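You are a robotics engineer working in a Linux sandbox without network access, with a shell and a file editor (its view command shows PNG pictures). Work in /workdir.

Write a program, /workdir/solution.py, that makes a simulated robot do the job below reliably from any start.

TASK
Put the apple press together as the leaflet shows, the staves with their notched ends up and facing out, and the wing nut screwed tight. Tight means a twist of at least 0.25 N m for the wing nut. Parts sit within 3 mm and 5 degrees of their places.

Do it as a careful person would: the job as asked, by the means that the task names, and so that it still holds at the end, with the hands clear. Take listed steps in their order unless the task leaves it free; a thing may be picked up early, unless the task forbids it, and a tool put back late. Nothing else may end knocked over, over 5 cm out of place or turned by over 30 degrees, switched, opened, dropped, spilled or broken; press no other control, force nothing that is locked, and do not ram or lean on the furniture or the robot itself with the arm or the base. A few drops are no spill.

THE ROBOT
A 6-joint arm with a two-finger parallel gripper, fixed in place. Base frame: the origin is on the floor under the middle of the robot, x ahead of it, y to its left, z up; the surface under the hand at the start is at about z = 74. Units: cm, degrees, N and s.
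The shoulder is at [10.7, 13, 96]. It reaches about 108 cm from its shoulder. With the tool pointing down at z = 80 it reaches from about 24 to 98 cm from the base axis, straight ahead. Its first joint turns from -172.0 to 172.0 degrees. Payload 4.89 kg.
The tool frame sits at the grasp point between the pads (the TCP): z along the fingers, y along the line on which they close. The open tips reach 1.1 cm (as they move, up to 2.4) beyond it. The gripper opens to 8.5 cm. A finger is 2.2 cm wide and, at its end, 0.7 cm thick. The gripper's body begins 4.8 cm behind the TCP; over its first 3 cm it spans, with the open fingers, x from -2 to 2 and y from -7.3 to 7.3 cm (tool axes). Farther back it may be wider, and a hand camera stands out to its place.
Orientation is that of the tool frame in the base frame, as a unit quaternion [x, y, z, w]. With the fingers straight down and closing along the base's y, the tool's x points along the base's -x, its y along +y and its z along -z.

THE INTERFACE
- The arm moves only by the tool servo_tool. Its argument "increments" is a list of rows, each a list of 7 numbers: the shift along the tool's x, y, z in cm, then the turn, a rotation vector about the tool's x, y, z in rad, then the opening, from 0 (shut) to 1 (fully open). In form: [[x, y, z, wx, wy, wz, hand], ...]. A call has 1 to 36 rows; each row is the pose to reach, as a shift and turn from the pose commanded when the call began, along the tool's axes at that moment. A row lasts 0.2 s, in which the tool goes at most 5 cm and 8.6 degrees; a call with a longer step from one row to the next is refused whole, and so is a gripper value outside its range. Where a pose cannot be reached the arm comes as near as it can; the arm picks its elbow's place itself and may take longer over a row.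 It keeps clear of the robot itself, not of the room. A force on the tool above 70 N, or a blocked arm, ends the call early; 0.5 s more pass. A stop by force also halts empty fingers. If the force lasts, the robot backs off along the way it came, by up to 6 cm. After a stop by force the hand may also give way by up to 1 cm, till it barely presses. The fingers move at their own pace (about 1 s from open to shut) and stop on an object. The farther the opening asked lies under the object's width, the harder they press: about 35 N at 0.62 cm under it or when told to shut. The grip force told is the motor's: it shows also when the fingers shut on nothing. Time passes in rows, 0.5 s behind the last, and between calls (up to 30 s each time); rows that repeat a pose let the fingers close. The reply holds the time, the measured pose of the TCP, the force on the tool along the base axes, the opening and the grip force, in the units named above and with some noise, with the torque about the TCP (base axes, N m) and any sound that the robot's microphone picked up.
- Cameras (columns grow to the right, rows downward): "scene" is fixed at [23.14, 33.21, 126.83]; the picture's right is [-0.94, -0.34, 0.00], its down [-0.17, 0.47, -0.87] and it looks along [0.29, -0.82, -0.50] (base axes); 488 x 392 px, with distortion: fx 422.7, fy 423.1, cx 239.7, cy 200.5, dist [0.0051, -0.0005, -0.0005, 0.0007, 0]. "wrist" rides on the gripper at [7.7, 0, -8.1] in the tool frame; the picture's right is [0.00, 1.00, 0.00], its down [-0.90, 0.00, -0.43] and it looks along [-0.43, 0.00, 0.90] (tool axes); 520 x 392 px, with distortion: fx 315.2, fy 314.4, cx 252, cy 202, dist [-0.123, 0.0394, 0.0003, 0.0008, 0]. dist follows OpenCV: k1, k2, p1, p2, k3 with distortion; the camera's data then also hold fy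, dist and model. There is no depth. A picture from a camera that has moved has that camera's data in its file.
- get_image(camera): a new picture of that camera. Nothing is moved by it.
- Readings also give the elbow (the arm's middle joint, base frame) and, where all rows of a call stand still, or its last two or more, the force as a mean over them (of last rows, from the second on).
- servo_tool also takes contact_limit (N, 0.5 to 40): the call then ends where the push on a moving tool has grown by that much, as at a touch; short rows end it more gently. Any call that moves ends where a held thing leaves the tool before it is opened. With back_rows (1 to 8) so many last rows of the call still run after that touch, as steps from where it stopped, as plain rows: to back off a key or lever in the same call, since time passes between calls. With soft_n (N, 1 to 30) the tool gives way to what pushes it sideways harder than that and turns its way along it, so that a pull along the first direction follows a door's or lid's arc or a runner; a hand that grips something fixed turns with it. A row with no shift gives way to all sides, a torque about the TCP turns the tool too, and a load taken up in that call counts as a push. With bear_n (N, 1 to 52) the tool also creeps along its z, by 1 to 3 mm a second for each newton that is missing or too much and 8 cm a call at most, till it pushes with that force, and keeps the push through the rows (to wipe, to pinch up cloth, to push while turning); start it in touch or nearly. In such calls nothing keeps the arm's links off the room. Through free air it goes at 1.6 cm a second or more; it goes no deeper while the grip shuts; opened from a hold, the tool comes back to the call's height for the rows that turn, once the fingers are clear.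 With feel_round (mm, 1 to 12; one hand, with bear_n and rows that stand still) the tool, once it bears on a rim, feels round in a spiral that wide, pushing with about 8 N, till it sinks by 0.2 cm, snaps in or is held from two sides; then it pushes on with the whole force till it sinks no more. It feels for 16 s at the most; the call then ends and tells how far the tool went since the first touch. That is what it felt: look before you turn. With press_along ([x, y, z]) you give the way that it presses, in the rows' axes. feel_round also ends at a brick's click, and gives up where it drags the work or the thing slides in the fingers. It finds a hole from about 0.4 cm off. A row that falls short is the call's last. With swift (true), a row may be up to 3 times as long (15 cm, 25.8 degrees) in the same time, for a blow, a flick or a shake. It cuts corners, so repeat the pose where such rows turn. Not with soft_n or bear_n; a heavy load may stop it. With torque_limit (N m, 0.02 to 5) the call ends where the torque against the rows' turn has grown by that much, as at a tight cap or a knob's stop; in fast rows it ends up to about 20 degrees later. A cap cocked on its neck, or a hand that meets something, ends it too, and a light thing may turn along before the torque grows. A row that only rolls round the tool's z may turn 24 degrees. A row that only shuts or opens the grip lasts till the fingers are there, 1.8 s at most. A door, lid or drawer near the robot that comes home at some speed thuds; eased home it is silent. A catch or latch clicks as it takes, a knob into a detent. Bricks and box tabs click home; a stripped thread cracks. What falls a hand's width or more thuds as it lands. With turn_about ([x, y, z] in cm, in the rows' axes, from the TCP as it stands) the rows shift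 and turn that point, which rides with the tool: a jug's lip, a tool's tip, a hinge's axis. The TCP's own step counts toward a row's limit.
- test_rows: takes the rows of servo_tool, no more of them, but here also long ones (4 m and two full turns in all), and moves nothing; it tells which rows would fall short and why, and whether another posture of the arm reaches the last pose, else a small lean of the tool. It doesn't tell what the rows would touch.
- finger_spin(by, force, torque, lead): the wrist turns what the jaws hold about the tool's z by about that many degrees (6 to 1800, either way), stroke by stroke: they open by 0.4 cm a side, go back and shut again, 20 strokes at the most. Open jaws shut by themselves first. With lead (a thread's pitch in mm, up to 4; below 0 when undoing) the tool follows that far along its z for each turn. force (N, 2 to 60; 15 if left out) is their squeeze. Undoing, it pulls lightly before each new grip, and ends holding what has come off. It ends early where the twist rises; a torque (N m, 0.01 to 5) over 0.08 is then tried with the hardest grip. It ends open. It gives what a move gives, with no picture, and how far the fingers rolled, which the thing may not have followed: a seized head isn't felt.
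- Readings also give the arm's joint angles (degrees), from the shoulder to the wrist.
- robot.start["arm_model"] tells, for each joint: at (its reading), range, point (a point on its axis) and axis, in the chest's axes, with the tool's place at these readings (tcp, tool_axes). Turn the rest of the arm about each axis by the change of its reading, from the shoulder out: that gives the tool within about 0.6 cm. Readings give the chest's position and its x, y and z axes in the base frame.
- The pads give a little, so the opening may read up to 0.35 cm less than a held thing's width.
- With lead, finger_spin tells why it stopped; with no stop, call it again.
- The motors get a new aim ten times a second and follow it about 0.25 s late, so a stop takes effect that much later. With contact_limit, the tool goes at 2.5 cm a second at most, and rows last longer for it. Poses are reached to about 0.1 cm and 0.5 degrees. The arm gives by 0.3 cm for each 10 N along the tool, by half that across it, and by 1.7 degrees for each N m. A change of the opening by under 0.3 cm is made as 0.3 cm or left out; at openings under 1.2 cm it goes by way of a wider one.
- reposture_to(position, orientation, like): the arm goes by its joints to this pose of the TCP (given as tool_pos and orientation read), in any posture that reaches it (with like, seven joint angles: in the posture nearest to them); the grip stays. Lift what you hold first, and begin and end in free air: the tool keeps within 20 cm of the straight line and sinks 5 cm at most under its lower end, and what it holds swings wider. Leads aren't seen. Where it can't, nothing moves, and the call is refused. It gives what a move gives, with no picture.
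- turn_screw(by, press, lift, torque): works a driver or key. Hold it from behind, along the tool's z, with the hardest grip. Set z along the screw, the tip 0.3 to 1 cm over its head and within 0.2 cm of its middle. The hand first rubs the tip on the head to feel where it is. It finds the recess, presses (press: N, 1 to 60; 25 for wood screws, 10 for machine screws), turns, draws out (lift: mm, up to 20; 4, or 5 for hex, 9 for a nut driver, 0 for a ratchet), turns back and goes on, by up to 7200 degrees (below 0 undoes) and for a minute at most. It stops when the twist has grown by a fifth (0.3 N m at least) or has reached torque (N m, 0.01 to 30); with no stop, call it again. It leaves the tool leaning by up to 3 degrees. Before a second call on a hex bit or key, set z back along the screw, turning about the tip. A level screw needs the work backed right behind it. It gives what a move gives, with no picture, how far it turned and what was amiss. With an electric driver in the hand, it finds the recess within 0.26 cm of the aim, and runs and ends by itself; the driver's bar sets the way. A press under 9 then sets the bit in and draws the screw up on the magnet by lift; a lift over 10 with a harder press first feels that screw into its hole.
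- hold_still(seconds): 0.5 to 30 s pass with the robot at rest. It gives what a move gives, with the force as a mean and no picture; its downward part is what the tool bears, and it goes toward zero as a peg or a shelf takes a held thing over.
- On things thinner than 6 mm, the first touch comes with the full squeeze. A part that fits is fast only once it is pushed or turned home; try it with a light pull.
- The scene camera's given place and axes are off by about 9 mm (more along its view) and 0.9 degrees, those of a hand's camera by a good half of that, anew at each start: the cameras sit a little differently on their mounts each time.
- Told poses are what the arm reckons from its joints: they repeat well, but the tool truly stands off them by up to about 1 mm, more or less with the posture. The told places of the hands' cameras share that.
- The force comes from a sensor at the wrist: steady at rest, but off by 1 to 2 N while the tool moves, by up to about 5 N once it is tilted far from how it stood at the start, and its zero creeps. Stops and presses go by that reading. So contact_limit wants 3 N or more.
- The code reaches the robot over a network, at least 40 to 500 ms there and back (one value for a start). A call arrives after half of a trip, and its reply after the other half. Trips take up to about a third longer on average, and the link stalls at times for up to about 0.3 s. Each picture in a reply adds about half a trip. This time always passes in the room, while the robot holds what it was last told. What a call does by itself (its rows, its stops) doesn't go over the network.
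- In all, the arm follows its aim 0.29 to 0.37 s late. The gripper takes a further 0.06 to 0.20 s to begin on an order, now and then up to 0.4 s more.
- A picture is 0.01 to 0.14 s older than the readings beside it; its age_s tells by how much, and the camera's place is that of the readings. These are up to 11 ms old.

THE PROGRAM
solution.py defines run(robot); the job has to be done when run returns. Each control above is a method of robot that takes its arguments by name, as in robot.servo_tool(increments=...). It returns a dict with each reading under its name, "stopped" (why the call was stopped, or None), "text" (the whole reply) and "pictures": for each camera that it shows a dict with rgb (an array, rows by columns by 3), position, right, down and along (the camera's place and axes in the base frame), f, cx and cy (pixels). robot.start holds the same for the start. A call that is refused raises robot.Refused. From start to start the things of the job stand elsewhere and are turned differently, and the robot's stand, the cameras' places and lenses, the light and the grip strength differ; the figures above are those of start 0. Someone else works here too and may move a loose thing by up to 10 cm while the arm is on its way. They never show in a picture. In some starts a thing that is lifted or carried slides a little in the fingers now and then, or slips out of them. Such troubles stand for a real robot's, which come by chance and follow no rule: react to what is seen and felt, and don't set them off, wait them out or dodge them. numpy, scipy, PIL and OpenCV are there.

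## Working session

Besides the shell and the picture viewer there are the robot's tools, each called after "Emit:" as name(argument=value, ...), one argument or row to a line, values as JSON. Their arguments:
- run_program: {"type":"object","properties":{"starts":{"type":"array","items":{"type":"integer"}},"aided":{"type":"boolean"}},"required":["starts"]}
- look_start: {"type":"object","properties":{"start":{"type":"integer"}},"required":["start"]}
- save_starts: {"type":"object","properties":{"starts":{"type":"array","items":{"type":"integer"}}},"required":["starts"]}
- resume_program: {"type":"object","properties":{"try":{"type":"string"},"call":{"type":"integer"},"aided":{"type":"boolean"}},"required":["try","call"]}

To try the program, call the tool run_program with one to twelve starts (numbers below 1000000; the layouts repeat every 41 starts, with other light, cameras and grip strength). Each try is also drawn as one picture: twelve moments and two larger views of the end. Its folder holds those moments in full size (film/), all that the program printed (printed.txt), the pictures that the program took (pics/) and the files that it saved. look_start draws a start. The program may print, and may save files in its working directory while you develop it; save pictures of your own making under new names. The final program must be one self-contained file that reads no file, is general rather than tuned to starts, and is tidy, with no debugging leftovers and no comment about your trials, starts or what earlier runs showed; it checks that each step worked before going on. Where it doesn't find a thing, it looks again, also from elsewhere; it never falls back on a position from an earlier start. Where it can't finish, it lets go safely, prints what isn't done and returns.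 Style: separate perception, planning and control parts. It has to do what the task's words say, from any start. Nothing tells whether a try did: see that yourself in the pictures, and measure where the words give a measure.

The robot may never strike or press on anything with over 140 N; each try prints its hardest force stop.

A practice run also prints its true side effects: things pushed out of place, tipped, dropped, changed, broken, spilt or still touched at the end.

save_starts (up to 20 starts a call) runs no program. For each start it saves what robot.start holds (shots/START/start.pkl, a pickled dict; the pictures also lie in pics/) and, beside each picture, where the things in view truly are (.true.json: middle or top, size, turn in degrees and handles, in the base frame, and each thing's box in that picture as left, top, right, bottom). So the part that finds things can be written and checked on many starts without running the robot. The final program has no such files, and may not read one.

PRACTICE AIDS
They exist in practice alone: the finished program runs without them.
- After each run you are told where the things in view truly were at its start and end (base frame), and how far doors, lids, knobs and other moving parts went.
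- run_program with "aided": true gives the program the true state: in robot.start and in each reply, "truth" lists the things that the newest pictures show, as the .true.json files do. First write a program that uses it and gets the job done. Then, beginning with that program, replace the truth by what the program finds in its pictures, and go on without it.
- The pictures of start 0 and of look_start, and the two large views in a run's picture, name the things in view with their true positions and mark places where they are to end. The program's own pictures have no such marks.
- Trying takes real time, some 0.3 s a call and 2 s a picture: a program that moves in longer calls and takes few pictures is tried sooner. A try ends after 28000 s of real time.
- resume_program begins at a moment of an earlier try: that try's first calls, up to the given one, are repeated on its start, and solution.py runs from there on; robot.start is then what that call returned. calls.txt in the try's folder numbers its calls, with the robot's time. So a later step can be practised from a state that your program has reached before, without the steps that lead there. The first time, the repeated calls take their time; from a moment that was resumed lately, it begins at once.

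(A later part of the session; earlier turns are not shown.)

```bash
cd /workdir; ls; ls dev | head -100; cat dev/build.py; cat dev/go.sh; wc -l dev/src/*
```

```text
dev
pics
runs
shots
solution.py
start0
v
0000_held.jpg
build.py
data.py
final_1.py
final_2.py
final_3.py
geo.py
go.sh
judge.py
lib0.py
off.py
p50.py
rep.py
rep2.py
sheet.py
show.py
src
src_v1
src_v2
src_v3
src_v4
src_v5
src_v6
src_v7
src_v8
survey_run.py
t10.py
t11.py
t12.py
t13.py
t14.py
t15.py
t16.py
t17.py
t18.py
t19.py
t2.py
t20.py
t21.py
t22.py
t23.py
t24.py
t25.py
t26.py
t27.py
t28.py
t29.py
t3.py
t30.py
t31.py
t32.py
t33.py
t34.py
t35.py
t36.py
t37.py
t4.py
t40.py
t41.py
t42.py
t43.py
t44.py
t45.py
t46.py
t47.py
t48.py
t49.py
t5.py
t50.py
t51.py
t52.py
t53.py
t54.py
t55.py
t56.py
t57.py
t58.py
t59.py
t6.py
t60.py
t61.py
t62.py
t63.py
t64.py
t65.py
t7.py
t8.py
t9.py
t_base.py
t_dims.py
tab.py
vis.py
x1.py
x2.py
x3.py
x_common.py
x_end.py
x_probe.py
"""usage: build.py [--final] [extra dev files]"""
import glob,sys
final='--final' in sys.argv
files=sorted(glob.glob('/workdir/dev/src/*.py'))+[a for a in sys.argv[1:] if a!='--final']
parts=[open(f).read().rstrip('\n') for f in files]
text='\n\n\n'.join(parts)+'\n'
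if final: text=''.join(l for l in text.splitlines(True) if not l.rstrip().endswith('#D'))
open('/workdir/solution.py','w').write(text)
#!/bin/bash
# go.sh RESUME_PATH|- 'RATE dict'
cd /workdir/dev
if [ "$1" = "-" ]; then R=None; else R="'/workdir/runs/$1'"; fi
sed -i "s|^RESUME=.*|RESUME=$R|" x_common.py; sed -i '$ d' x_common.py; echo "RATE=$2" >> x_common.py
python3 build.py x_common.py; python3 -c "import ast;ast.parse(open('/workdir/solution.py').read())"; tail -2 x_common.py | cut -c1-80
   243 dev/src/a_geometry.py
   189 dev/src/b_shapes.py
   286 dev/src/c_pictures.py
   375 dev/src/d_find.py
   629 dev/src/e_plan.py
   118 dev/src/f_arm.py
   617 dev/src/g_job.py
  2457 total
```

```bash
cd /workdir/dev; cp -r src src_v9; python3 build.py --final; cp ../solution.py final_4.py; cd ..; wc solution.py; awk 'length>120' solution.py | wc -l; python3 -c "import ast;ast.parse(open('solution.py').read())"; grep -n '#D\|log(\|keep(\|overlay\|sabot\|open(' solution.py; python3 -m pyflakes solution.py 2>&1 | head; sed -n 1,440p solution.py
```

```text
  2420  14525 121449 solution.py
0
468:    logarithm, found = np.log(image + 0.1), 0
490:        tint = np.log(pixels / pixels[:, 1:2])
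python3.13: No module named pyflakes
"""Puts the apple press together as its leaflet shows.

The parts go on in the leaflet's order: strainer, eight staves, hoop, follower,
pressing block, collar, wing nut.  The file has five parts: geometry and the
shapes of things, perception, planning, control, and the job itself.
Lengths are in cm; poses are 4 x 4 matrices in the robot's base frame.
"""
import functools
import itertools
from collections import namedtuple

import cv2
import numpy as np
from scipy import ndimage
from scipy.spatial import ConvexHull
from scipy.spatial.transform import Rotation

# =============================================================================
# Geometry
# =============================================================================

TABLE = 74.0
UP = np.array([0.0, 0.0, 1.0])


def unit(v):
    v = np.asarray(v, float)
    return v / np.linalg.norm(v, axis=-1, keepdims=True)


def frame(rotation=np.eye(3), origin=(0, 0, 0)):
    pose = np.eye(4)
    pose[:3, :3], pose[:3, 3] = rotation, origin
    return pose


def shift(x=0.0, y=0.0, z=0.0):
    return frame(origin=(x, y, z))


def turn(axis, degrees):
    return frame(Rotation.from_euler(axis, degrees, degrees=True).as_matrix())


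def flat(x, y, heading=0.0, z=TABLE):
    """The pose of something that stands upright."""
    return shift(x, y, z) @ turn("z", heading)


def inverse(pose):
    return np.linalg.inv(pose)


def carry(pose, points):
    return np.asarray(points, float) @ pose[:3, :3].T + pose[:3, 3]


def from_twist(twist):
    """A pose from a shift and a rotation vector."""
    return frame(Rotation.from_rotvec(twist[3:]).as_matrix(), twist[:3])


def to_twist(pose):
    return np.r_[pose[:3, 3], Rotation.from_matrix(pose[:3, :3]).as_rotvec()]


def between(a, b, share):
    return a @ from_twist(to_twist(inverse(a) @ b) * share)


def gap(a, b):
    """Distance and angle in degrees between two poses."""
    twist = to_twist(inverse(a) @ b)
    return np.linalg.norm(twist[:3]), np.degrees(np.linalg.norm(twist[3:]))


def raised(pose, height):
    return shift(z=height) @ pose


def heading_of(pose):
    return np.degrees(np.arctan2(pose[1, 0], pose[0, 0]))


def lean_of(pose):
    return np.degrees(np.arccos(np.clip(pose[2, 2], -1, 1)))


def wrap(degrees, period=360.0):
    return (degrees + period / 2) % period - period / 2


def circle(radius, z=0.0, count=48, centre=(0, 0)):
    a = np.arange(count) * 2 * np.pi / count
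    return np.c_[centre[0] + radius * np.cos(a), centre[1] + radius * np.sin(a), np.full(count, z)]


def grid(*axes):
    return np.stack(np.meshgrid(*axes, indexing="ij"), -1)


def spread(starts, ends, spacing):
    """Points along line segments, and the index of the segment of each."""
    counts = np.maximum(1, np.round(np.linalg.norm(ends - starts, axis=1) / spacing)).astype(int)
    index = np.repeat(np.arange(len(starts)), counts)
    share = (np.arange(len(index)) - np.repeat(np.cumsum(counts) - counts, counts) + 0.5) / counts[index]
    return starts[index] + (ends - starts)[index] * share[:, None], index


class Solid:
    """A convex body, given by its corners."""

    def __init__(self, points):
        points = np.asarray(points, float)
        hull = ConvexHull(points)
        self.corners = points[hull.vertices]
        self.planes = np.unique(hull.equations.round(6), axis=0)
        face, side = np.nonzero(hull.neighbors > np.arange(len(hull.neighbors))[:, None])
        normals = np.stack([hull.equations[face, :3], hull.equations[hull.neighbors[face, side], :3]], 1)
        real = (normals[:, 0] * normals[:, 1]).sum(1) < 0.9999
        self.normals = normals[real]
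        self.starts = points[hull.simplices[face, (side + 1) % 3]][real]
        self.ends = points[hull.simplices[face, (side + 2) % 3]][real]

    def distance(self, points):
        """A lower bound of each point's distance; below zero inside."""
        return (points @ self.planes[:, :3].T + self.planes[:, 3]).max(-1)

    def crossed(self, eye, points, grow=0.0, beyond=False):
        """Whether the sight line to each point (or on past it) meets the body."""
        offset = self.planes[:, :3] @ eye + self.planes[:, 3] - grow
        slope = (points - eye) @ self.planes[:, :3].T
        where = -offset / np.where(np.abs(slope) < 1e-9, 1e-9, slope)
        enter = np.where(slope < 0, where, 0).max(1)
        leave = np.where(slope >= 0, where, np.inf if beyond else 1).min(1, initial=1e9)
        return enter < np.minimum(leave, 1e9 if beyond else 1)

    def skin(self, spacing):
        """Points all over the surface."""
        points = [self.corners, spread(self.starts, self.ends, 0.7 * spacing)[0]]
        low, high = self.corners.min(0), self.corners.max(0)
        inner = grid(*(np.linspace(a, b, int((b - a) / spacing) + 2) for a, b in zip(low, high))).reshape(-1, 3)
        depth = inner @ self.planes[:, :3].T + self.planes[:, 3]
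        near = (depth.max(1) < 1e-6) & (depth.max(1) > -0.7 * spacing)
        return np.concatenate(points + [(inner - depth.max(1)[:, None] * self.planes[depth.argmax(1), :3])[near]])

    def outline(self, eye):
        """The edges of the silhouette, with the outward direction at each."""
        facing = np.einsum("ijk,ik->ij", self.normals, eye - self.starts) > 0
        rim = facing[:, 0] != facing[:, 1]
        return self.starts[rim], self.ends[rim], self.normals[rim].sum(1)


def box(x, y, z):
    return Solid(list(itertools.product(x, y, z)))


class Drum(Solid):
    """An upright cylinder; its bore counts for distances only."""

    def __init__(self, radius, low, high, bore=-np.inf):
        count = 48 if radius > 3 else 24
        super().__init__(np.r_[circle(radius, low, count), circle(radius, high, count)])
        self.sizes = radius, low, high, bore

    def distance(self, points):
        radius, low, high, bore = self.sizes
        r, z = np.hypot(points[..., 0], points[..., 1]), points[..., 2]
        return np.maximum(np.maximum(r - radius, bore - r), np.maximum(low - z, z - high))


OUTLINE, SHADE, CREASE = range(3)


def dark_patch(loop, dark_inside=True, face=1.0):
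    """The edges of a level loop (anticlockwise) where a face meets something darker."""
    loop = np.asarray(loop, float)
    ends = np.roll(loop, -1, 0)
    inward = unit(np.cross(UP, ends - loop))
    return loop, ends, inward if dark_inside else -inward, np.tile(UP * face, (len(loop), 1)), np.full(len(loop), SHADE)


def crease(start, end, face):
    """An edge between two faces, either of which may be the darker."""
    return [start], [end], [np.cross(face, np.subtract(end, start))], [face], [CREASE]


class Shape:
    """A thing's form: convex solids of one colour, and dark patches and creases on their faces.

    Where given, only the solids of outlined show as edges, and those of bulk take up its room.
    """

    def __init__(self, name, colour, solids, patches=(), outlined=None, bulk=None):
        self.name, self.colour, self.solids = name, colour, solids
        self.outlined = solids if outlined is None else outlined
        self.bulk = bulk or solids
        self.patches = [np.concatenate(column) for column in zip(*patches)]
        self.corners = np.concatenate([solid.corners for solid in self.bulk])
        self.middle = (self.corners.min(0) + self.corners.max(0)) / 2
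        self.radius = np.linalg.norm(self.corners - self.middle, axis=1).max()

    def distance(self, points):
        return np.min([solid.distance(points) for solid in self.bulk], 0)

    def hides(self, eye, points, grow=0.0):
        hidden = np.zeros(len(points), bool)
        for solid in self.solids:
            hidden |= solid.crossed(eye, points, grow)
        return hidden

    def edges(self, eye, spacing):
        """Points on the edges seen from eye: place, whole edge, outward way, and kind."""
        found = []
        for solid in self.outlined:
            starts, ends, outward = solid.outline(eye)
            points, index = spread(starts, ends, spacing)
            free = np.ones(len(points), bool)
            for other in self.solids:
                if other is not solid:
                    free &= ~other.crossed(eye, points + 0.06 * unit(outward[index]), beyond=True)
            index = index[free]
            found.append((points[free], (ends - starts)[index], outward[index], np.full(len(index), OUTLINE)))
        if self.patches:
            starts, ends, dark, face, kind = self.patches
            points, index = spread(starts, ends, spacing)
            free = (unit(eye - points) * face[index]).sum(1) > 0.25
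            free &= ~self.hides(eye, points + 0.03 * face[index], -0.01)
            index = index[free]
            found.append((points[free], (ends - starts)[index], dark[index], kind[index]))
        return [np.concatenate(column) for column in zip(*found)]


class Thing:
    """A shape at a pose; one that lies askew keeps the pictures that fix its pose, and its play in a fit."""

    def __init__(self, shape, pose):
        self.shape, self.pose, self.askew, self.play = shape, pose, [], None

    @property
    def middle(self):
        return carry(self.pose, self.shape.middle)


# =============================================================================
# Shapes of the things and of the hand
# =============================================================================
# Each part's origin is the middle of its underside.  A stave's notch faces its +x.

RIM_RADIUS, RIM_TOP, PAN_RADIUS, PAN_BOTTOM = 9.48, 4.38, 9.15, 2.27
SPOUT_END, SPOUT_HALF, SPOUT_BOTTOM, SPOUT_TOP = 11.73, 1.08, 2.6, 4.1
FOOT_OUT, FOOT_HALF = 7.2, 1.2
RING_TOP, RING_INNER, RING_OUTER = 4.6, 5.0, 7.255
POCKET_INNER, POCKET_OUTER, POCKET_HALF, BULGE = 5.33, 6.8, 1.94, 0.27
FLOOR, SPINDLE_RADIUS, SPINDLE_TOP = 3.0, 0.6, 19.9
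STAVE_HALF, STAVE_INNER, STAVE_OUTER, STAVE_NOTCH, STAVE_TIP = 1.88, 5.37, 6.77, 6.42, 6.09
STAVE_SHOULDER, STAVE_BEVEL, STAVE_HEIGHT = 8.6, 10.5, 11.0
STAVE_MIDDLE = (STAVE_INNER + STAVE_OUTER) / 2
STAVE_HEAD = (STAVE_INNER + STAVE_NOTCH) / 2 - STAVE_MIDDLE
SIEVE_RADIUS, SIEVE_TOP, SIEVE_INNER, SIEVE_OUTER, SIEVE_HOLE = 4.6, 0.38, 2.19, 3.78, 0.263
SIEVE_HOLES = np.r_[circle(SIEVE_INNER, SIEVE_TOP / 2, 8), circle(SIEVE_OUTER, SIEVE_TOP / 2, 16)]
HUB_RADIUS, HUB_TOP, BORE = 1.2, 2.3, 0.665
HOOP_INNER, HOOP_OUTER, HOOP_HEIGHT, LUG_END, LUG_HALF = 6.52, 6.81, 1.72, 9.55, 0.66
DISC_RADIUS, DISC_TOP, TUBE_RADIUS, TUBE_TOP = 4.93, 1.05, 1.47, 9.1
BLOCK_LONG, BLOCK_WIDE, BLOCK_TOP = 4.37, 2.08, 2.34
COLLAR_RADIUS, COLLAR_TOP, COLLAR_BEVEL, COLLAR_MOUTH = 1.9, 1.2, 0.1, 0.8
NUT_RADIUS, NUT_TOP, WING_HALF, NUT_SPAN = 1.18, 2.0, 0.33, 5.56
THREAD_START, PITCH = 19.4, 0.175
WING = [(1.1, 0.36), (2.19, 0.85), (2.78, 2.06), (2.65, 3.12), (2.31, 3.38), (1.73, 3.31), (1.1, 2.05)]
HOLDER_LONG, HOLDER_WIDE, HOLDER_PLATE = 10.6, 4.52, 0.5
RAIL_LONG, RAIL_INNER, RAIL_OUTER, RAIL_TOP = 10.54, 1.2, 4.22, 2.5
LEAFLET_HALF, LEAFLET_RIDGE, LEAFLET_TOP, LEAFLET_DEPTH = 21.07, 15.1, 27.3, 18.4


def arc_section(inner, outer, half, z):
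    """A section with a flat inner side and a rounded outer side."""
    y = np.linspace(-half, half, 7)
    x = outer - BULGE * (y / half) ** 2
    return np.c_[np.r_[inner, x, inner], np.r_[-half, y, half], np.full(9, z)]


def octagon(apothem, z):
    return carry(turn("z", 22.5), circle(apothem / np.cos(np.pi / 8), z, 8))


def make_base():
    """The spout points along +x, in line with the first pocket."""
    pan = Solid(np.r_[circle(PAN_RADIUS, PAN_BOTTOM, 72), circle(RIM_RADIUS, RIM_TOP, 72)])
    spout = box((PAN_RADIUS - 0.2, SPOUT_END), (-SPOUT_HALF, SPOUT_HALF), (SPOUT_BOTTOM, SPOUT_TOP))
    spindle = Drum(SPINDLE_RADIUS, FLOOR, SPINDLE_TOP)
    pocket = arc_section(POCKET_INNER, POCKET_OUTER, POCKET_HALF, RING_TOP)
    patches = [dark_patch(carry(turn("z", 45 * k), pocket)) for k in range(8)]
    patches.append(dark_patch(octagon(RING_OUTER, RING_TOP), dark_inside=False))
    foot = box((FOOT_OUT - FOOT_HALF, FOOT_OUT + FOOT_HALF), (-FOOT_HALF, FOOT_HALF), (0, FLOOR))
    bulk = [Drum(RIM_RADIUS, PAN_BOTTOM, RING_TOP, RING_INNER), Drum(POCKET_INNER, 0, FLOOR), spout, spindle]
    bulk += [Solid(carry(turn("z", angle), foot.corners)) for angle in range(45, 360, 90)]

    def hides(eye, points, grow=0.0):
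        """The pan is open: it hides only what lies under it or beyond it."""
        beyond = (pan.distance(points) > 0.3) & pan.crossed(eye, points, grow)
        return beyond | spindle.crossed(eye, points, grow + 0.15)

    shape = Shape("base", "red", [pan, spout, spindle], patches, outlined=[pan, spout], bulk=bulk)
    shape.hides = hides
    return shape


def make_stave():
    def section(outer, z, half=STAVE_HALF):
        return arc_section(STAVE_INNER, outer, half, z) - [STAVE_MIDDLE, 0, 0]

    body = Solid(np.r_[section(STAVE_OUTER, 0), section(STAVE_OUTER, STAVE_SHOULDER)])
    head = Solid(np.r_[section(STAVE_NOTCH, STAVE_SHOULDER - 1), section(STAVE_NOTCH, STAVE_BEVEL),
                       section(STAVE_TIP, STAVE_HEIGHT)])
    creases = []
    for side, (outer, z) in itertools.product((1, -1), ((STAVE_OUTER, STAVE_SHOULDER), (STAVE_TIP, STAVE_HEIGHT))):
        creases.append(crease(*section(outer, z)[::side][:2], (0, -side, 0)))
    return Shape("stave", "oak", [body, head], creases)


def make_strainer():
    patches = [dark_patch(circle(SIEVE_HOLE, z, 6, hole), face=face)
               for hole in SIEVE_HOLES for z, face in ((SIEVE_TOP, 1), (0, -1))]
    patches += [dark_patch(circle(BORE, HUB_TOP, 24)), dark_patch(circle(BORE, 0, 24), face=-1)]
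    solids = [Drum(SIEVE_RADIUS, 0, SIEVE_TOP), Drum(HUB_RADIUS, 0, HUB_TOP)]
    return Shape("strainer", "steel", solids, patches, outlined=[])


def make_hoop():
    count = 40
    outer, inner = circle(HOOP_OUTER, 0, count), circle(HOOP_INNER, 0, count)
    solids = []
    for k in range(count):
        foot = np.array([outer[k - 1], outer[k], inner[k - 1], inner[k]])
        solids.append(Solid(np.r_[foot, foot + HOOP_HEIGHT * UP]))
    lugs = [box((side * (HOOP_INNER + 0.1), side * LUG_END), (-LUG_HALF, LUG_HALF), (0, HOOP_HEIGHT))
            for side in (1, -1)]
    return Shape("hoop", "iron", solids + lugs, bulk=[Drum(HOOP_OUTER, 0, HOOP_HEIGHT, HOOP_INNER)] + lugs)


def make_follower():
    solids = [Drum(DISC_RADIUS, 0, DISC_TOP), Drum(TUBE_RADIUS, 0.5, TUBE_TOP)]
    return Shape("follower", "beech", solids, [dark_patch(circle(BORE, TUBE_TOP, 24))])


def make_block():
    solid = box((-BLOCK_LONG, BLOCK_LONG), (-BLOCK_WIDE, BLOCK_WIDE), (0, BLOCK_TOP))
    return Shape("block", "walnut", [solid])


def make_collar():
    wall = Drum(COLLAR_RADIUS, COLLAR_BEVEL, COLLAR_TOP - COLLAR_BEVEL)
    faces = Drum(COLLAR_RADIUS - COLLAR_BEVEL, 0, COLLAR_TOP)
    rings = [(circle(radius, z, 24), way) for radius in (COLLAR_MOUTH, COLLAR_RADIUS - COLLAR_BEVEL)
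             for z, way in ((0, -UP), (COLLAR_TOP, UP))]
    creases = [crease(ring[k - 1], ring[k], way) for ring, way in rings for k in range(24)]
    solid = Solid(np.r_[wall.corners, faces.corners])
    return Shape("collar", "brass", [solid], creases, bulk=[Drum(COLLAR_RADIUS, 0, COLLAR_TOP)])


def make_nut():
    wings = [Solid([(side * x, y, z) for x, z in WING for y in (-WING_HALF, WING_HALF)]) for side in (1, -1)]
    return Shape("wing nut", "red", [Drum(NUT_RADIUS - 0.02, 0, NUT_TOP)] + wings)


def make_holder():
    plate = box((-HOLDER_LONG, HOLDER_LONG), (-HOLDER_WIDE, HOLDER_WIDE), (0, HOLDER_PLATE))
    rails = [box((-RAIL_LONG, RAIL_LONG), (side * RAIL_INNER, side * RAIL_OUTER), (0, RAIL_TOP)) for side in (1, -1)]
    return Shape("stave holder", "pine", [plate] + rails)


def make_leaflet():
    """The origin is the middle of the lower edge; the sheet leans back toward +x."""
    section = [(0, 0), (LEAFLET_RIDGE, LEAFLET_TOP), (LEAFLET_DEPTH, 0)]
    return Shape("leaflet", "paper", [Solid([(x, y, z) for x, z in section for y in (-LEAFLET_HALF, LEAFLET_HALF)])])


BASE, STAVE, STRAINER, HOOP = make_base(), make_stave(), make_strainer(), make_hoop()
FOLLOWER, BLOCK, COLLAR, NUT = make_follower(), make_block(), make_collar(), make_nut()
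LEAFLET, HOLDER = make_leaflet(), make_holder()
FOLLOWER_ON_SIDE = turn("y", 90 + np.degrees(np.arctan2(DISC_RADIUS - TUBE_RADIUS, TUBE_TOP - DISC_TOP)))

WIDEST = 8.5
PAD_GAP, PAD_HALF, PAD_TIP, PAD_RUBBER, PAD_BACK = 4.228, 1.09, 1.055, 0.14, -2.67
CAMERA_MOUNT = shift(7.675, 0, -8.04) @ turn("y", -25.46) @ turn("z", 90)


def tip_reach(opening):
    """How far the fingertips stand beyond the grasp point."""
    return 5.72 * np.sqrt(1 - ((opening / 2 - 0.57) / 5.72) ** 2) - 3.31


@functools.lru_cache(None)
def make_hand(opening):
    """The gripper in the tool's frame; its bulk takes in the body and the camera."""
    h, tip = opening / 2, tip_reach(opening)
    knuckle = np.radians(46.0 * (1 - opening / WIDEST))
    elbow = (3.06 + 3.17 * np.cos(knuckle - 0.12), -8.3 + 3.17 * np.sin(knuckle - 0.12))

    def link(side, a, b, half_x, thick):
        ring = circle(thick, count=8)[:, :2]
        return Solid([(x, side * y, z) for y, z in np.r_[ring + a, ring + b] for x in (-half_x, half_x)])

    pads = [box((-1.1, 1.1), (side * h, side * (h + 0.72)), (tip - 3.75, tip)) for side in (1, -1)]
    rest = []
    for side in (1, -1):
        rest += [box((-0.8, 0.8), (side * (h + 0.7), side * (h + 1.4)), (tip - 4.5, tip - 0.8)),
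                 link(side, (h + 0.75, tip - 4.45), (h + 2.55, tip - 5.1), 1.35, 0.62),
                 link(side, (h + 2.55, tip - 5.1), elbow, 1.2, 0.7),
                 link(side, (3.06, -8.3), elbow, 1.2, 0.7),
                 link(side, (1.32, -7.7), (h + 0.75, tip - 4.45), 1.95, 0.6)]
    rest.append(box((-2, 2), (-4.3, 4.3), (-9.6, -6.5)))
    behind = [Drum(3.9, -15, -9.5), box((-5.4, -3), (-1.5, 1.5), (-12.8, -8.2)), box((3, 8), (-1.3, 1.3), (-13, -10.3)),
              Solid(carry(shift(8.2, 0, -10.3) @ turn("y", -25.5), box(*[(-1.5, 1.5)] * 3).corners))]
    return Shape("hand", "iron", pads + rest, bulk=pads + rest + behind)


def make_pad_marks():
    """Sharp edges on the two open pads: the tip, the far side, and two of the bright flank."""
    edges = []
    for side in (1, -1):
        inner, flank = side * PAD_GAP, side * (PAD_GAP + PAD_RUBBER)
        near, far = PAD_TIP - 3.5, PAD_TIP - 0.7
        edges += [((-0.6, inner, PAD_TIP), (0.6, inner, PAD_TIP), (0, 0, -1), (0, -side, 0)),
                  ((-PAD_HALF, inner, near), (-PAD_HALF, inner, far), (1, 0, 0), (0, -side, 0)),
                  ((PAD_HALF, flank, near), (PAD_HALF, flank, far), (0, -side, 0), (1, 0, 0)),
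                  ((PAD_HALF, flank + side * 0.1, PAD_BACK), (PAD_HALF, flank + side * 0.55, PAD_BACK),
                   (0, 0, -1), (1, 0, 0))]
    marks = (*np.array(edges, float).swapaxes(0, 1), np.full(len(edges), SHADE))
    return Shape("pads", "iron", [box((-1, 1), (-1, 1), (-30, -29))], [marks], outlined=[])


PAD_MARKS = make_pad_marks()


# =============================================================================
# Perception: pictures, colours and the fitting of shapes to edges
# =============================================================================

# Hue is (G - B) / (R - B) and saturation (R - B) / R, with the table taken as grey.
```

Emit:
run_program(
  starts=[1001,2002,3003,4004,6006,7007,8008,10010],
  aided=false,
)

```text
start 1001: the program ran to its end; ended at 1163 s after 535 calls; force stops 0; side effects: none; picture: runs/071_start1001/film.png
truly, at the start (base frame, cm): press base middle [60.0, -28.6, 84.0], turned -97.0 degrees; oak stave middle [79.4, 2.6, 79.5], turned 64.0 degrees; oak stave middle [47.1, 4.2, 79.5], turned 27.0 degrees; oak stave middle [58.9, 13.1, 79.5], turned -148.0 degrees; oak stave middle [74.5, -6.8, 79.5], turned 69.0 degrees; oak stave middle [70.3, 14.5, 79.5], turned 20.0 degrees; oak stave middle [76.1, -19.1, 79.5], turned -19.0 degrees; oak stave middle [53.9, 3.0, 79.5], turned 30.0 degrees; oak stave middle [43.7, -19.3, 79.5], turned 164.0 degrees; steel strainer middle [67.0, -51.1, 75.2], turned -75.0 degrees; iron hoop middle [47.3, -54.4, 74.9], turned 27.0 degrees; beech follower middle [69.3, -68.8, 78.6], turned -158.0 degrees; pressing block middle [41.9, -27.0, 75.2], turned 171.0 degrees; brass collar middle [52.3, -7.3, 74.6], turned 117.0 degrees; wing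 nut middle [82.0, -5.2, 75.2], turned 179.0 degrees
truly, at the end (base frame, cm): press base middle [60.0, -28.6, 84.0], turned -97.0 degrees; oak stave middle [61.9, -22.7, 82.5], turned 173.0 degrees; oak stave middle [57.4, -23.9, 82.5], turned -142.0 degrees; oak stave middle [56.3, -32.4, 82.5], turned -52.0 degrees; oak stave middle [67.1, -29.5, 82.5], turned 82.0 degrees; oak stave middle [64.8, -33.5, 82.5], turned 38.0 degrees; oak stave middle [60.3, -34.7, 82.5], turned -8.0 degrees; oak stave middle [55.1, -27.9, 82.5], turned -97.0 degrees; oak stave middle [65.9, -25.0, 82.5], turned 128.0 degrees; iron hoop middle [61.2, -28.7, 86.5], turned 83.0 degrees; beech follower middle [61.0, -28.7, 84.0], turned -139.0 degrees; pressing block middle [61.1, -28.8, 89.8], turned -97.0 degrees; brass collar middle [61.1, -28.7, 91.6], turned -103.0 degrees; wing nut middle [61.1, -28.7, 93.9], turned -170.0 degrees
Setback: the follower slipped out of the fingers
Setback: the wing nut is not where it was
The press is put together; its wing nut is tight at 0.43 N m.

start 2002: the program ran to its end; ended at 1014 s after 463 calls; force stops 0; side effects: none; picture: runs/071_start2002/film.png
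truly, at the start (base frame, cm): press base middle [60.3, -30.0, 84.0], turned -90.0 degrees; oak stave middle [46.2, -0.6, 79.5], turned -72.0 degrees; oak stave middle [74.4, -4.3, 79.5], turned -47.0 degrees; oak stave middle [78.6, 8.3, 79.5], turned -72.0 degrees; oak stave middle [49.5, 12.5, 79.5], turned 117.0 degrees; oak stave middle [60.6, -17.3, 79.5], turned 158.0 degrees; oak stave middle [44.5, -18.6, 79.5], turned -147.0 degrees; oak stave middle [74.8, -26.3, 79.5], turned 38.0 degrees; oak stave middle [44.9, -7.7, 79.5], turned -129.0 degrees; steel strainer middle [64.5, -48.7, 75.2], turned -172.0 degrees; iron hoop middle [49.5, -57.9, 74.9], turned 82.0 degrees; beech follower middle [76.3, -69.0, 78.6], turned 55.0 degrees; pressing block middle [51.6, -10.0, 75.2], turned 81.0 degrees; brass collar middle [45.4, -35.8, 74.6], turned 82.0 degrees; wing nut middle [79.1, -11.9, 75.2], turned 69.0 degrees; stave holder middle [66.0, -3.0, 75.3], turned -90.0 degrees
truly, at the end (base frame, cm): press base middle [60.3, -30.0, 84.0], turned -90.0 degrees; oak stave middle [61.5, -36.1, 82.5], turned 0.0 degrees; oak stave middle [57.2, -34.3, 82.5], turned -45.0 degrees; oak stave middle [67.6, -30.0, 82.5], turned 90.0 degrees; oak stave middle [61.5, -23.9, 82.5], turned -180.0 degrees; oak stave middle [65.8, -25.7, 82.5], turned 135.0 degrees; oak stave middle [57.2, -25.7, 82.5], turned -135.0 degrees; oak stave middle [65.8, -34.3, 82.5], turned 45.0 degrees; oak stave middle [55.4, -30.0, 82.5], turned -90.0 degrees; steel strainer middle [61.5, -30.0, 78.2], turned -149.0 degrees; iron hoop middle [61.5, -30.1, 86.5], turned 90.0 degrees; beech follower middle [61.5, -30.0, 84.0], turned 125.0 degrees; pressing block middle [61.5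, -30.1, 89.8], turned 90.0 degrees; brass collar middle [61.5, -30.1, 91.6], turned 138.0 degrees; wing nut middle [61.5, -30.0, 93.9], turned 6.0 degrees
The press is put together; its wing nut is tight at 0.44 N m.

start 3003: the program ran to its end; ended at 1630 s after 872 calls; force stops 0; side effects: gk press stave0 on the floor; picture: runs/071_start3003/film.png
truly, at the start (base frame, cm): press base middle [22.6, -79.9, 84.0], turned -89.0 degrees; oak stave middle [55.6, -55.1, 79.5], turned 87.0 degrees; oak stave middle [64.1, -79.8, 79.5], turned -80.0 degrees; oak stave middle [43.9, -53.7, 79.5], turned -40.0 degrees; oak stave middle [56.3, -68.1, 79.5], turned -23.0 degrees; oak stave middle [35.6, -74.1, 79.5], turned -88.0 degrees; oak stave middle [49.9, -53.9, 79.5], turned 83.0 degrees; oak stave middle [57.2, -86.7, 79.5], turned -65.0 degrees; oak stave middle [44.6, -84.6, 79.5], turned 101.0 degrees; steel strainer middle [3.7, -81.1, 75.2], turned -83.0 degrees; iron hoop middle [-4.6, -58.0, 74.9], turned -93.0 degrees; beech follower middle [-12.1, -90.5, 78.6], turned 51.0 degrees; pressing block middle [33.4, -56.5, 75.2], turned -20.0 degrees; brass collar middle [45.4, -60.8, 74.6], turned -20.0 degrees; wing nut middle [63.0, -61.2, 75.2], turned -58.0 degrees
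truly, at the end (base frame, cm): press base middle [22.6, -79.9, 84.0], turned -89.0 degrees; oak stave middle [23.8, -85.9, 82.5], turned 1.0 degrees; oak stave middle [17.7, -79.9, 82.5], turned -89.0 degrees; oak stave middle [19.5, -84.2, 82.5], turned -44.0 degrees; oak stave middle [23.7, -73.8, 82.5], turned 180.0 degrees; oak stave middle [28.1, -84.1, 82.5], turned 46.0 degrees; oak stave middle [19.4, -75.6, 82.5], turned -135.0 degrees; oak stave middle [28.0, -75.5, 82.5], turned 136.0 degrees; steel strainer middle [23.7, -79.8, 78.2], turned 30.0 degrees; iron hoop middle [-4.6, -58.0, 74.9], turned -93.0 degrees; beech follower middle [-12.1, -90.5, 78.6], turned 51.0 degrees; pressing block middle [33.4, -56.5, 75.2], turned -20.0 degrees; brass collar middle [45.4, -60.8, 74.6], turned -20.0 degrees; wing nut middle [63.0, -61.2, 75.2], turned -58.0 degrees; leaflet middle [20.8, -104.7, 87.3], turned 169.0 degrees
Setback: the stave slipped out of the fingers
Setback: the stave slipped out of the fingers
Setback: the stave is nowhere to be seen
Setback: the stave is nowhere to be seen
Setback: the stave is nowhere to be seen
Stopped: the stave could not be mounted
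Not mounted: stave, hoop, follower, block, collar, wing nut.

start 4004: the program ran to its end; ended at 983 s after 458 calls; force stops 0; side effects: none; picture: runs/071_start4004/film.png
truly, at the start (base frame, cm): press base middle [63.2, -13.8, 84.0], turned -86.0 degrees; oak stave middle [87.5, 5.4, 79.5], turned -36.0 degrees; oak stave middle [62.3, 14.4, 79.5], turned -2.0 degrees; oak stave middle [85.6, 22.2, 79.5], turned -2.0 degrees; oak stave middle [90.1, 29.5, 79.5], turned 169.0 degrees; oak stave middle [69.9, 26.6, 79.5], turned 3.0 degrees; oak stave middle [93.3, 10.9, 79.5], turned 21.0 degrees; oak stave middle [64.3, 21.2, 79.5], turned 98.0 degrees; oak stave middle [79.5, -6.7, 79.5], turned -63.0 degrees; steel strainer middle [84.4, -29.6, 75.2], turned -92.0 degrees; iron hoop middle [58.8, -50.2, 74.9], turned -114.0 degrees; beech follower middle [85.3, -47.9, 78.6], turned -21.0 degrees; pressing block middle [56.3, 7.5, 75.2], turned -154.0 degrees; brass collar middle [59.4, 28.2, 74.6], turned -179.0 degrees; wing nut middle [67.0, 3.0, 75.2], turned 85.0 degrees
truly, at the end (base frame, cm): press base middle [63.2, -13.8, 84.0], turned -87.0 degrees; oak stave middle [70.4, -13.3, 82.5], turned 93.0 degrees; oak stave middle [68.9, -17.7, 82.5], turned 48.0 degrees; oak stave middle [64.7, -19.8, 82.5], turned 3.0 degrees; oak stave middle [58.2, -14.1, 82.5], turned -86.0 degrees; oak stave middle [60.3, -18.2, 82.5], turned -42.0 degrees; oak stave middle [68.3, -9.1, 82.5], turned 139.0 degrees; oak stave middle [63.9, -7.6, 82.5], turned -177.0 degrees; oak stave middle [59.8, -9.7, 82.5], turned -131.0 degrees; steel strainer middle [64.4, -13.6, 78.2], turned 169.0 degrees; iron hoop middle [64.4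, -13.7, 86.5], turned -86.0 degrees; beech follower middle [64.4, -13.6, 84.0], turned 144.0 degrees; pressing block middle [64.4, -13.7, 89.8], turned 94.0 degrees; brass collar middle [64.4, -13.6, 91.6], turned -10.0 degrees; wing nut middle [64.3, -13.7, 93.9], turned -152.0 degrees
Setback: the collar slipped out of the fingers
The press is put together; its wing nut is tight at 0.52 N m.

start 6006: the program ran to its end; ended at 770 s after 414 calls; force stops 0; side effects: none; picture: runs/071_start6006/film.png
truly, at the start (base frame, cm): press base middle [67.5, 10.2, 84.0], turned -49.0 degrees; oak stave middle [39.8, 16.2, 79.5], turned -56.0 degrees; oak stave middle [47.5, 26.7, 79.5], turned 26.0 degrees; oak stave middle [30.3, 27.7, 79.5], turned 66.0 degrees; oak stave middle [78.3, 27.5, 79.5], turned 152.0 degrees; oak stave middle [53.2, 18.8, 79.5], turned 81.0 degrees; oak stave middle [69.3, 31.1, 79.5], turned 50.0 degrees; oak stave middle [35.1, 24.5, 79.5], turned -118.0 degrees; oak stave middle [86.5, 16.7, 79.5], turned -99.0 degrees; steel strainer middle [90.0, 5.5, 75.2], turned 9.0 degrees; iron hoop middle [82.6, -19.0, 74.9], turned -42.0 degrees; beech follower middle [99.4, -6.3, 78.6], turned -40.0 degrees; pressing block middle [46.4, 11.3, 75.2], turned 57.0 degrees; brass collar middle [43.3, 22.8, 74.6], turned 145.0 degrees; wing nut middle [40.3, 31.4, 75.2], turned 117.0 degrees; stave holder middle [52.3, 33.9, 75.3], turned -45.0 degrees
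truly, at the end (base frame, cm): press base middle [67.5, 10.2, 84.0], turned -49.0 degrees; oak stave middle [63.7, 6.9, 82.5], turned -50.0 degrees; oak stave middle [72.3, 6.3, 82.5], turned 41.0 degrees; oak stave middle [64.4, 15.5, 82.5], turned -139.0 degrees; oak stave middle [74.4, 10.4, 82.5], turned 86.0 degrees; oak stave middle [62.3, 11.4, 82.5], turned -94.0 degrees; oak stave middle [67.9, 4.9, 82.5], turned -4.0 degrees; oak stave middle [73.0, 14.9, 82.5], turned 131.0 degrees; iron hoop middle [68.3, 10.9, 86.5], turned 130.0 degrees; beech follower middle [68.3, 10.9, 84.0], turned 23.0 degrees; pressing block middle [68.3, 10.9, 89.8], turned -49.0 degrees; brass collar middle [68.4, 11.0, 91.6], turned -12.0 degrees; wing nut middle [68.4, 10.9, 93.9], turned -134.0 degrees
The press is put together; its wing nut is tight at 0.46 N m.

start 7007: the program ran to its end; ended at 862 s after 443 calls; force stops 0; side effects: none; picture: runs/071_start7007/film.png
truly, at the start (base frame, cm): press base middle [46.5, 50.4, 84.0], turned -135.0 degrees; oak stave middle [15.0, 86.3, 79.5], turned -56.0 degrees; oak stave middle [19.5, 62.5, 79.5], turned 151.0 degrees; oak stave middle [58.2, 59.3, 79.5], turned -66.0 degrees; oak stave middle [26.4, 96.8, 79.5], turned -127.0 degrees; oak stave middle [43.0, 75.8, 79.5], turned 116.0 degrees; oak stave middle [37.5, 83.4, 79.5], turned -165.0 degrees; oak stave middle [33.7, 93.2, 79.5], turned 139.0 degrees; oak stave middle [39.2, 63.1, 79.5], turned -95.0 degrees; steel strainer middle [76.7, 51.1, 75.2], turned -138.0 degrees; iron hoop middle [61.4, 27.1, 74.9], turned 128.0 degrees; beech follower middle [78.6, 34.3, 78.6], turned 148.0 degrees; pressing block middle [24.9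, 52.1, 75.2], turned -162.0 degrees; brass collar middle [34.5, 41.9, 74.6], turned 39.0 degrees; wing nut middle [13.7, 66.9, 75.2], turned 84.0 degrees
truly, at the end (base frame, cm): press base middle [46.5, 50.4, 84.0], turned -135.0 degrees; oak stave middle [51.6, 53.9, 82.5], turned 135.0 degrees; oak stave middle [51.6, 45.3, 82.5], turned 45.0 degrees; oak stave middle [47.3, 55.7, 82.5], turned -180.0 degrees; oak stave middle [43.0, 45.3, 82.5], turned -44.0 degrees; oak stave middle [41.2, 49.6, 82.5], turned -90.0 degrees; oak stave middle [43.0, 53.9, 82.5], turned -135.0 degrees; oak stave middle [53.4, 49.5, 82.5], turned 90.0 degrees; oak stave middle [47.3, 43.5, 82.5], turned 0.0 degrees; steel strainer middle [47.3, 49.6, 78.2], turned -45.0 degrees; iron hoop middle [47.3, 49.5, 86.5], turned 45.0 degrees; beech follower middle [47.4, 49.5, 84.0], turned -97.0 degrees; pressing block middle [47.3, 49.5, 89.8], turned 45.0 degrees; brass collar middle [47.4, 49.6, 91.6], turned 133.0 degrees; wing nut middle [47.3, 49.6, 93.9], turned -88.0 degrees
Setback: the block is not where it was
The press is put together; its wing nut is tight at 0.46 N m.

start 8008: the program ran to its end; ended at 1437 s after 823 calls; force stops 0; side effects: gk press nut on the floor; picture: runs/071_start8008/film.png
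truly, at the start (base frame, cm): press base middle [44.7, -62.6, 84.0], turned -53.0 degrees; oak stave middle [74.0, -26.0, 79.5], turned -108.0 degrees; oak stave middle [50.7, -36.7, 79.5], turned -162.0 degrees; oak stave middle [82.0, -44.0, 79.5], turned -110.0 degrees; oak stave middle [26.4, -58.0, 79.5], turned 20.0 degrees; oak stave middle [61.6, -30.4, 79.5], turned 163.0 degrees; oak stave middle [48.8, -44.3, 79.5], turned -145.0 degrees; oak stave middle [78.1, -52.9, 79.5], turned 50.0 degrees; oak stave middle [53.2, -27.1, 79.5], turned 130.0 degrees; steel strainer middle [36.8, -83.6, 75.2], turned 8.0 degrees; iron hoop middle [14.6, -70.7, 74.9], turned 125.0 degrees; beech follower middle [23.1, -90.9, 78.6], turned 67.0 degrees; pressing block middle [39.3, -44.6, 75.2], turned -138.0 degrees; brass collar middle [38.6, -35.3, 74.6], turned 108.0 degrees; wing nut middle [62.7, -20.7, 75.2], turned 28.0 degrees; stave holder middle [62.2, -45.2, 75.3], turned -135.0 degrees
truly, at the end (base frame, cm): press base middle [44.7, -62.6, 84.0], turned -53.0 degrees; oak stave middle [39.6, -61.1, 82.5], turned -98.0 degrees; oak stave middle [40.8, -65.6, 82.5], turned -53.0 degrees; oak stave middle [44.8, -67.9, 82.5], turned -8.0 degrees; oak stave middle [46.4, -55.8, 82.5], turned 173.0 degrees; oak stave middle [50.4, -58.2, 82.5], turned 128.0 degrees; oak stave middle [51.7, -62.7, 82.5], turned 83.0 degrees; oak stave middle [49.3, -66.7, 82.5], turned 37.0 degrees; oak stave middle [41.9, -57.0, 82.5], turned -143.0 degrees; iron hoop middle [45.6, -61.8, 86.5], turned -52.0 degrees; beech follower middle [45.6, -61.8, 84.0], turned 6.0 degrees; pressing block middle [45.6, -61.8, 89.8], turned 127.0 degrees; brass collar middle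 [45.6, -61.8, 91.6], turned 60.0 degrees
Setback: the wing nut slipped out of the fingers
Setback: the wing nut is nowhere to be seen
Setback: the wing nut is nowhere to be seen
Setback: the wing nut is nowhere to be seen
Stopped: the wing nut could not be mounted
Not mounted: wing nut.

start 10010: the program ran to its end; ended at 841 s after 425 calls; force stops 0; side effects: none; picture: runs/071_start10010/film.png
truly, at the start (base frame, cm): press base middle [50.2, -40.9, 84.0], turned -89.0 degrees; oak stave middle [58.6, 1.2, 79.5], turned 113.0 degrees; oak stave middle [34.8, -32.2, 79.5], turned -178.0 degrees; oak stave middle [40.8, 1.8, 79.5], turned 11.0 degrees; oak stave middle [67.9, -13.7, 79.5], turned 21.0 degrees; oak stave middle [50.4, 3.7, 79.5], turned -89.0 degrees; oak stave middle [63.8, -20.8, 79.5], turned -140.0 degrees; oak stave middle [40.1, -11.5, 79.5], turned 132.0 degrees; oak stave middle [44.9, -25.2, 79.5], turned -75.0 degrees; steel strainer middle [60.1, -60.1, 75.2], turned -133.0 degrees; iron hoop middle [39.9, -69.8, 74.9], turned 77.0 degrees; beech follower middle [62.5, -75.1, 78.6], turned 67.0 degrees; pressing block middle [33.3, -41.3, 75.2], turned 69.0 degrees; brass collar middle [65.4, -39.7, 74.6], turned -164.0 degrees; wing nut middle [74.9, -8.9, 75.2], turned 127.0 degrees
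truly, at the end (base frame, cm): press base middle [50.2, -40.9, 84.0], turned -89.0 degrees; oak stave middle [51.4, -46.9, 82.5], turned 1.0 degrees; oak stave middle [47.0, -36.6, 82.5], turned -135.0 degrees; oak stave middle [55.6, -36.5, 82.5], turned 136.0 degrees; oak stave middle [57.4, -40.8, 82.5], turned 91.0 degrees; oak stave middle [51.3, -34.8, 82.5], turned -180.0 degrees; oak stave middle [45.3, -40.9, 82.5], turned -90.0 degrees; oak stave middle [47.1, -45.2, 82.5], turned -44.0 degrees; oak stave middle [55.7, -45.1, 82.5], turned 45.0 degrees; steel strainer middle [51.3, -40.9, 78.2], turned -15.0 degrees; iron hoop middle [51.3, -40.9, 86.5], turned -90.0 degrees; beech follower middle [51.4, -40.9, 84.0], turned 62.0 degrees; pressing block middle [51.3, -40.9, 89.8], turned 90.0 degrees; brass collar middle [51.3, -40.9, 91.6], turned 135.0 degrees; wing nut middle [51.4, -40.8, 93.9], turned 176.0 degrees
The press is put together; its wing nut is tight at 0.51 N m.
```

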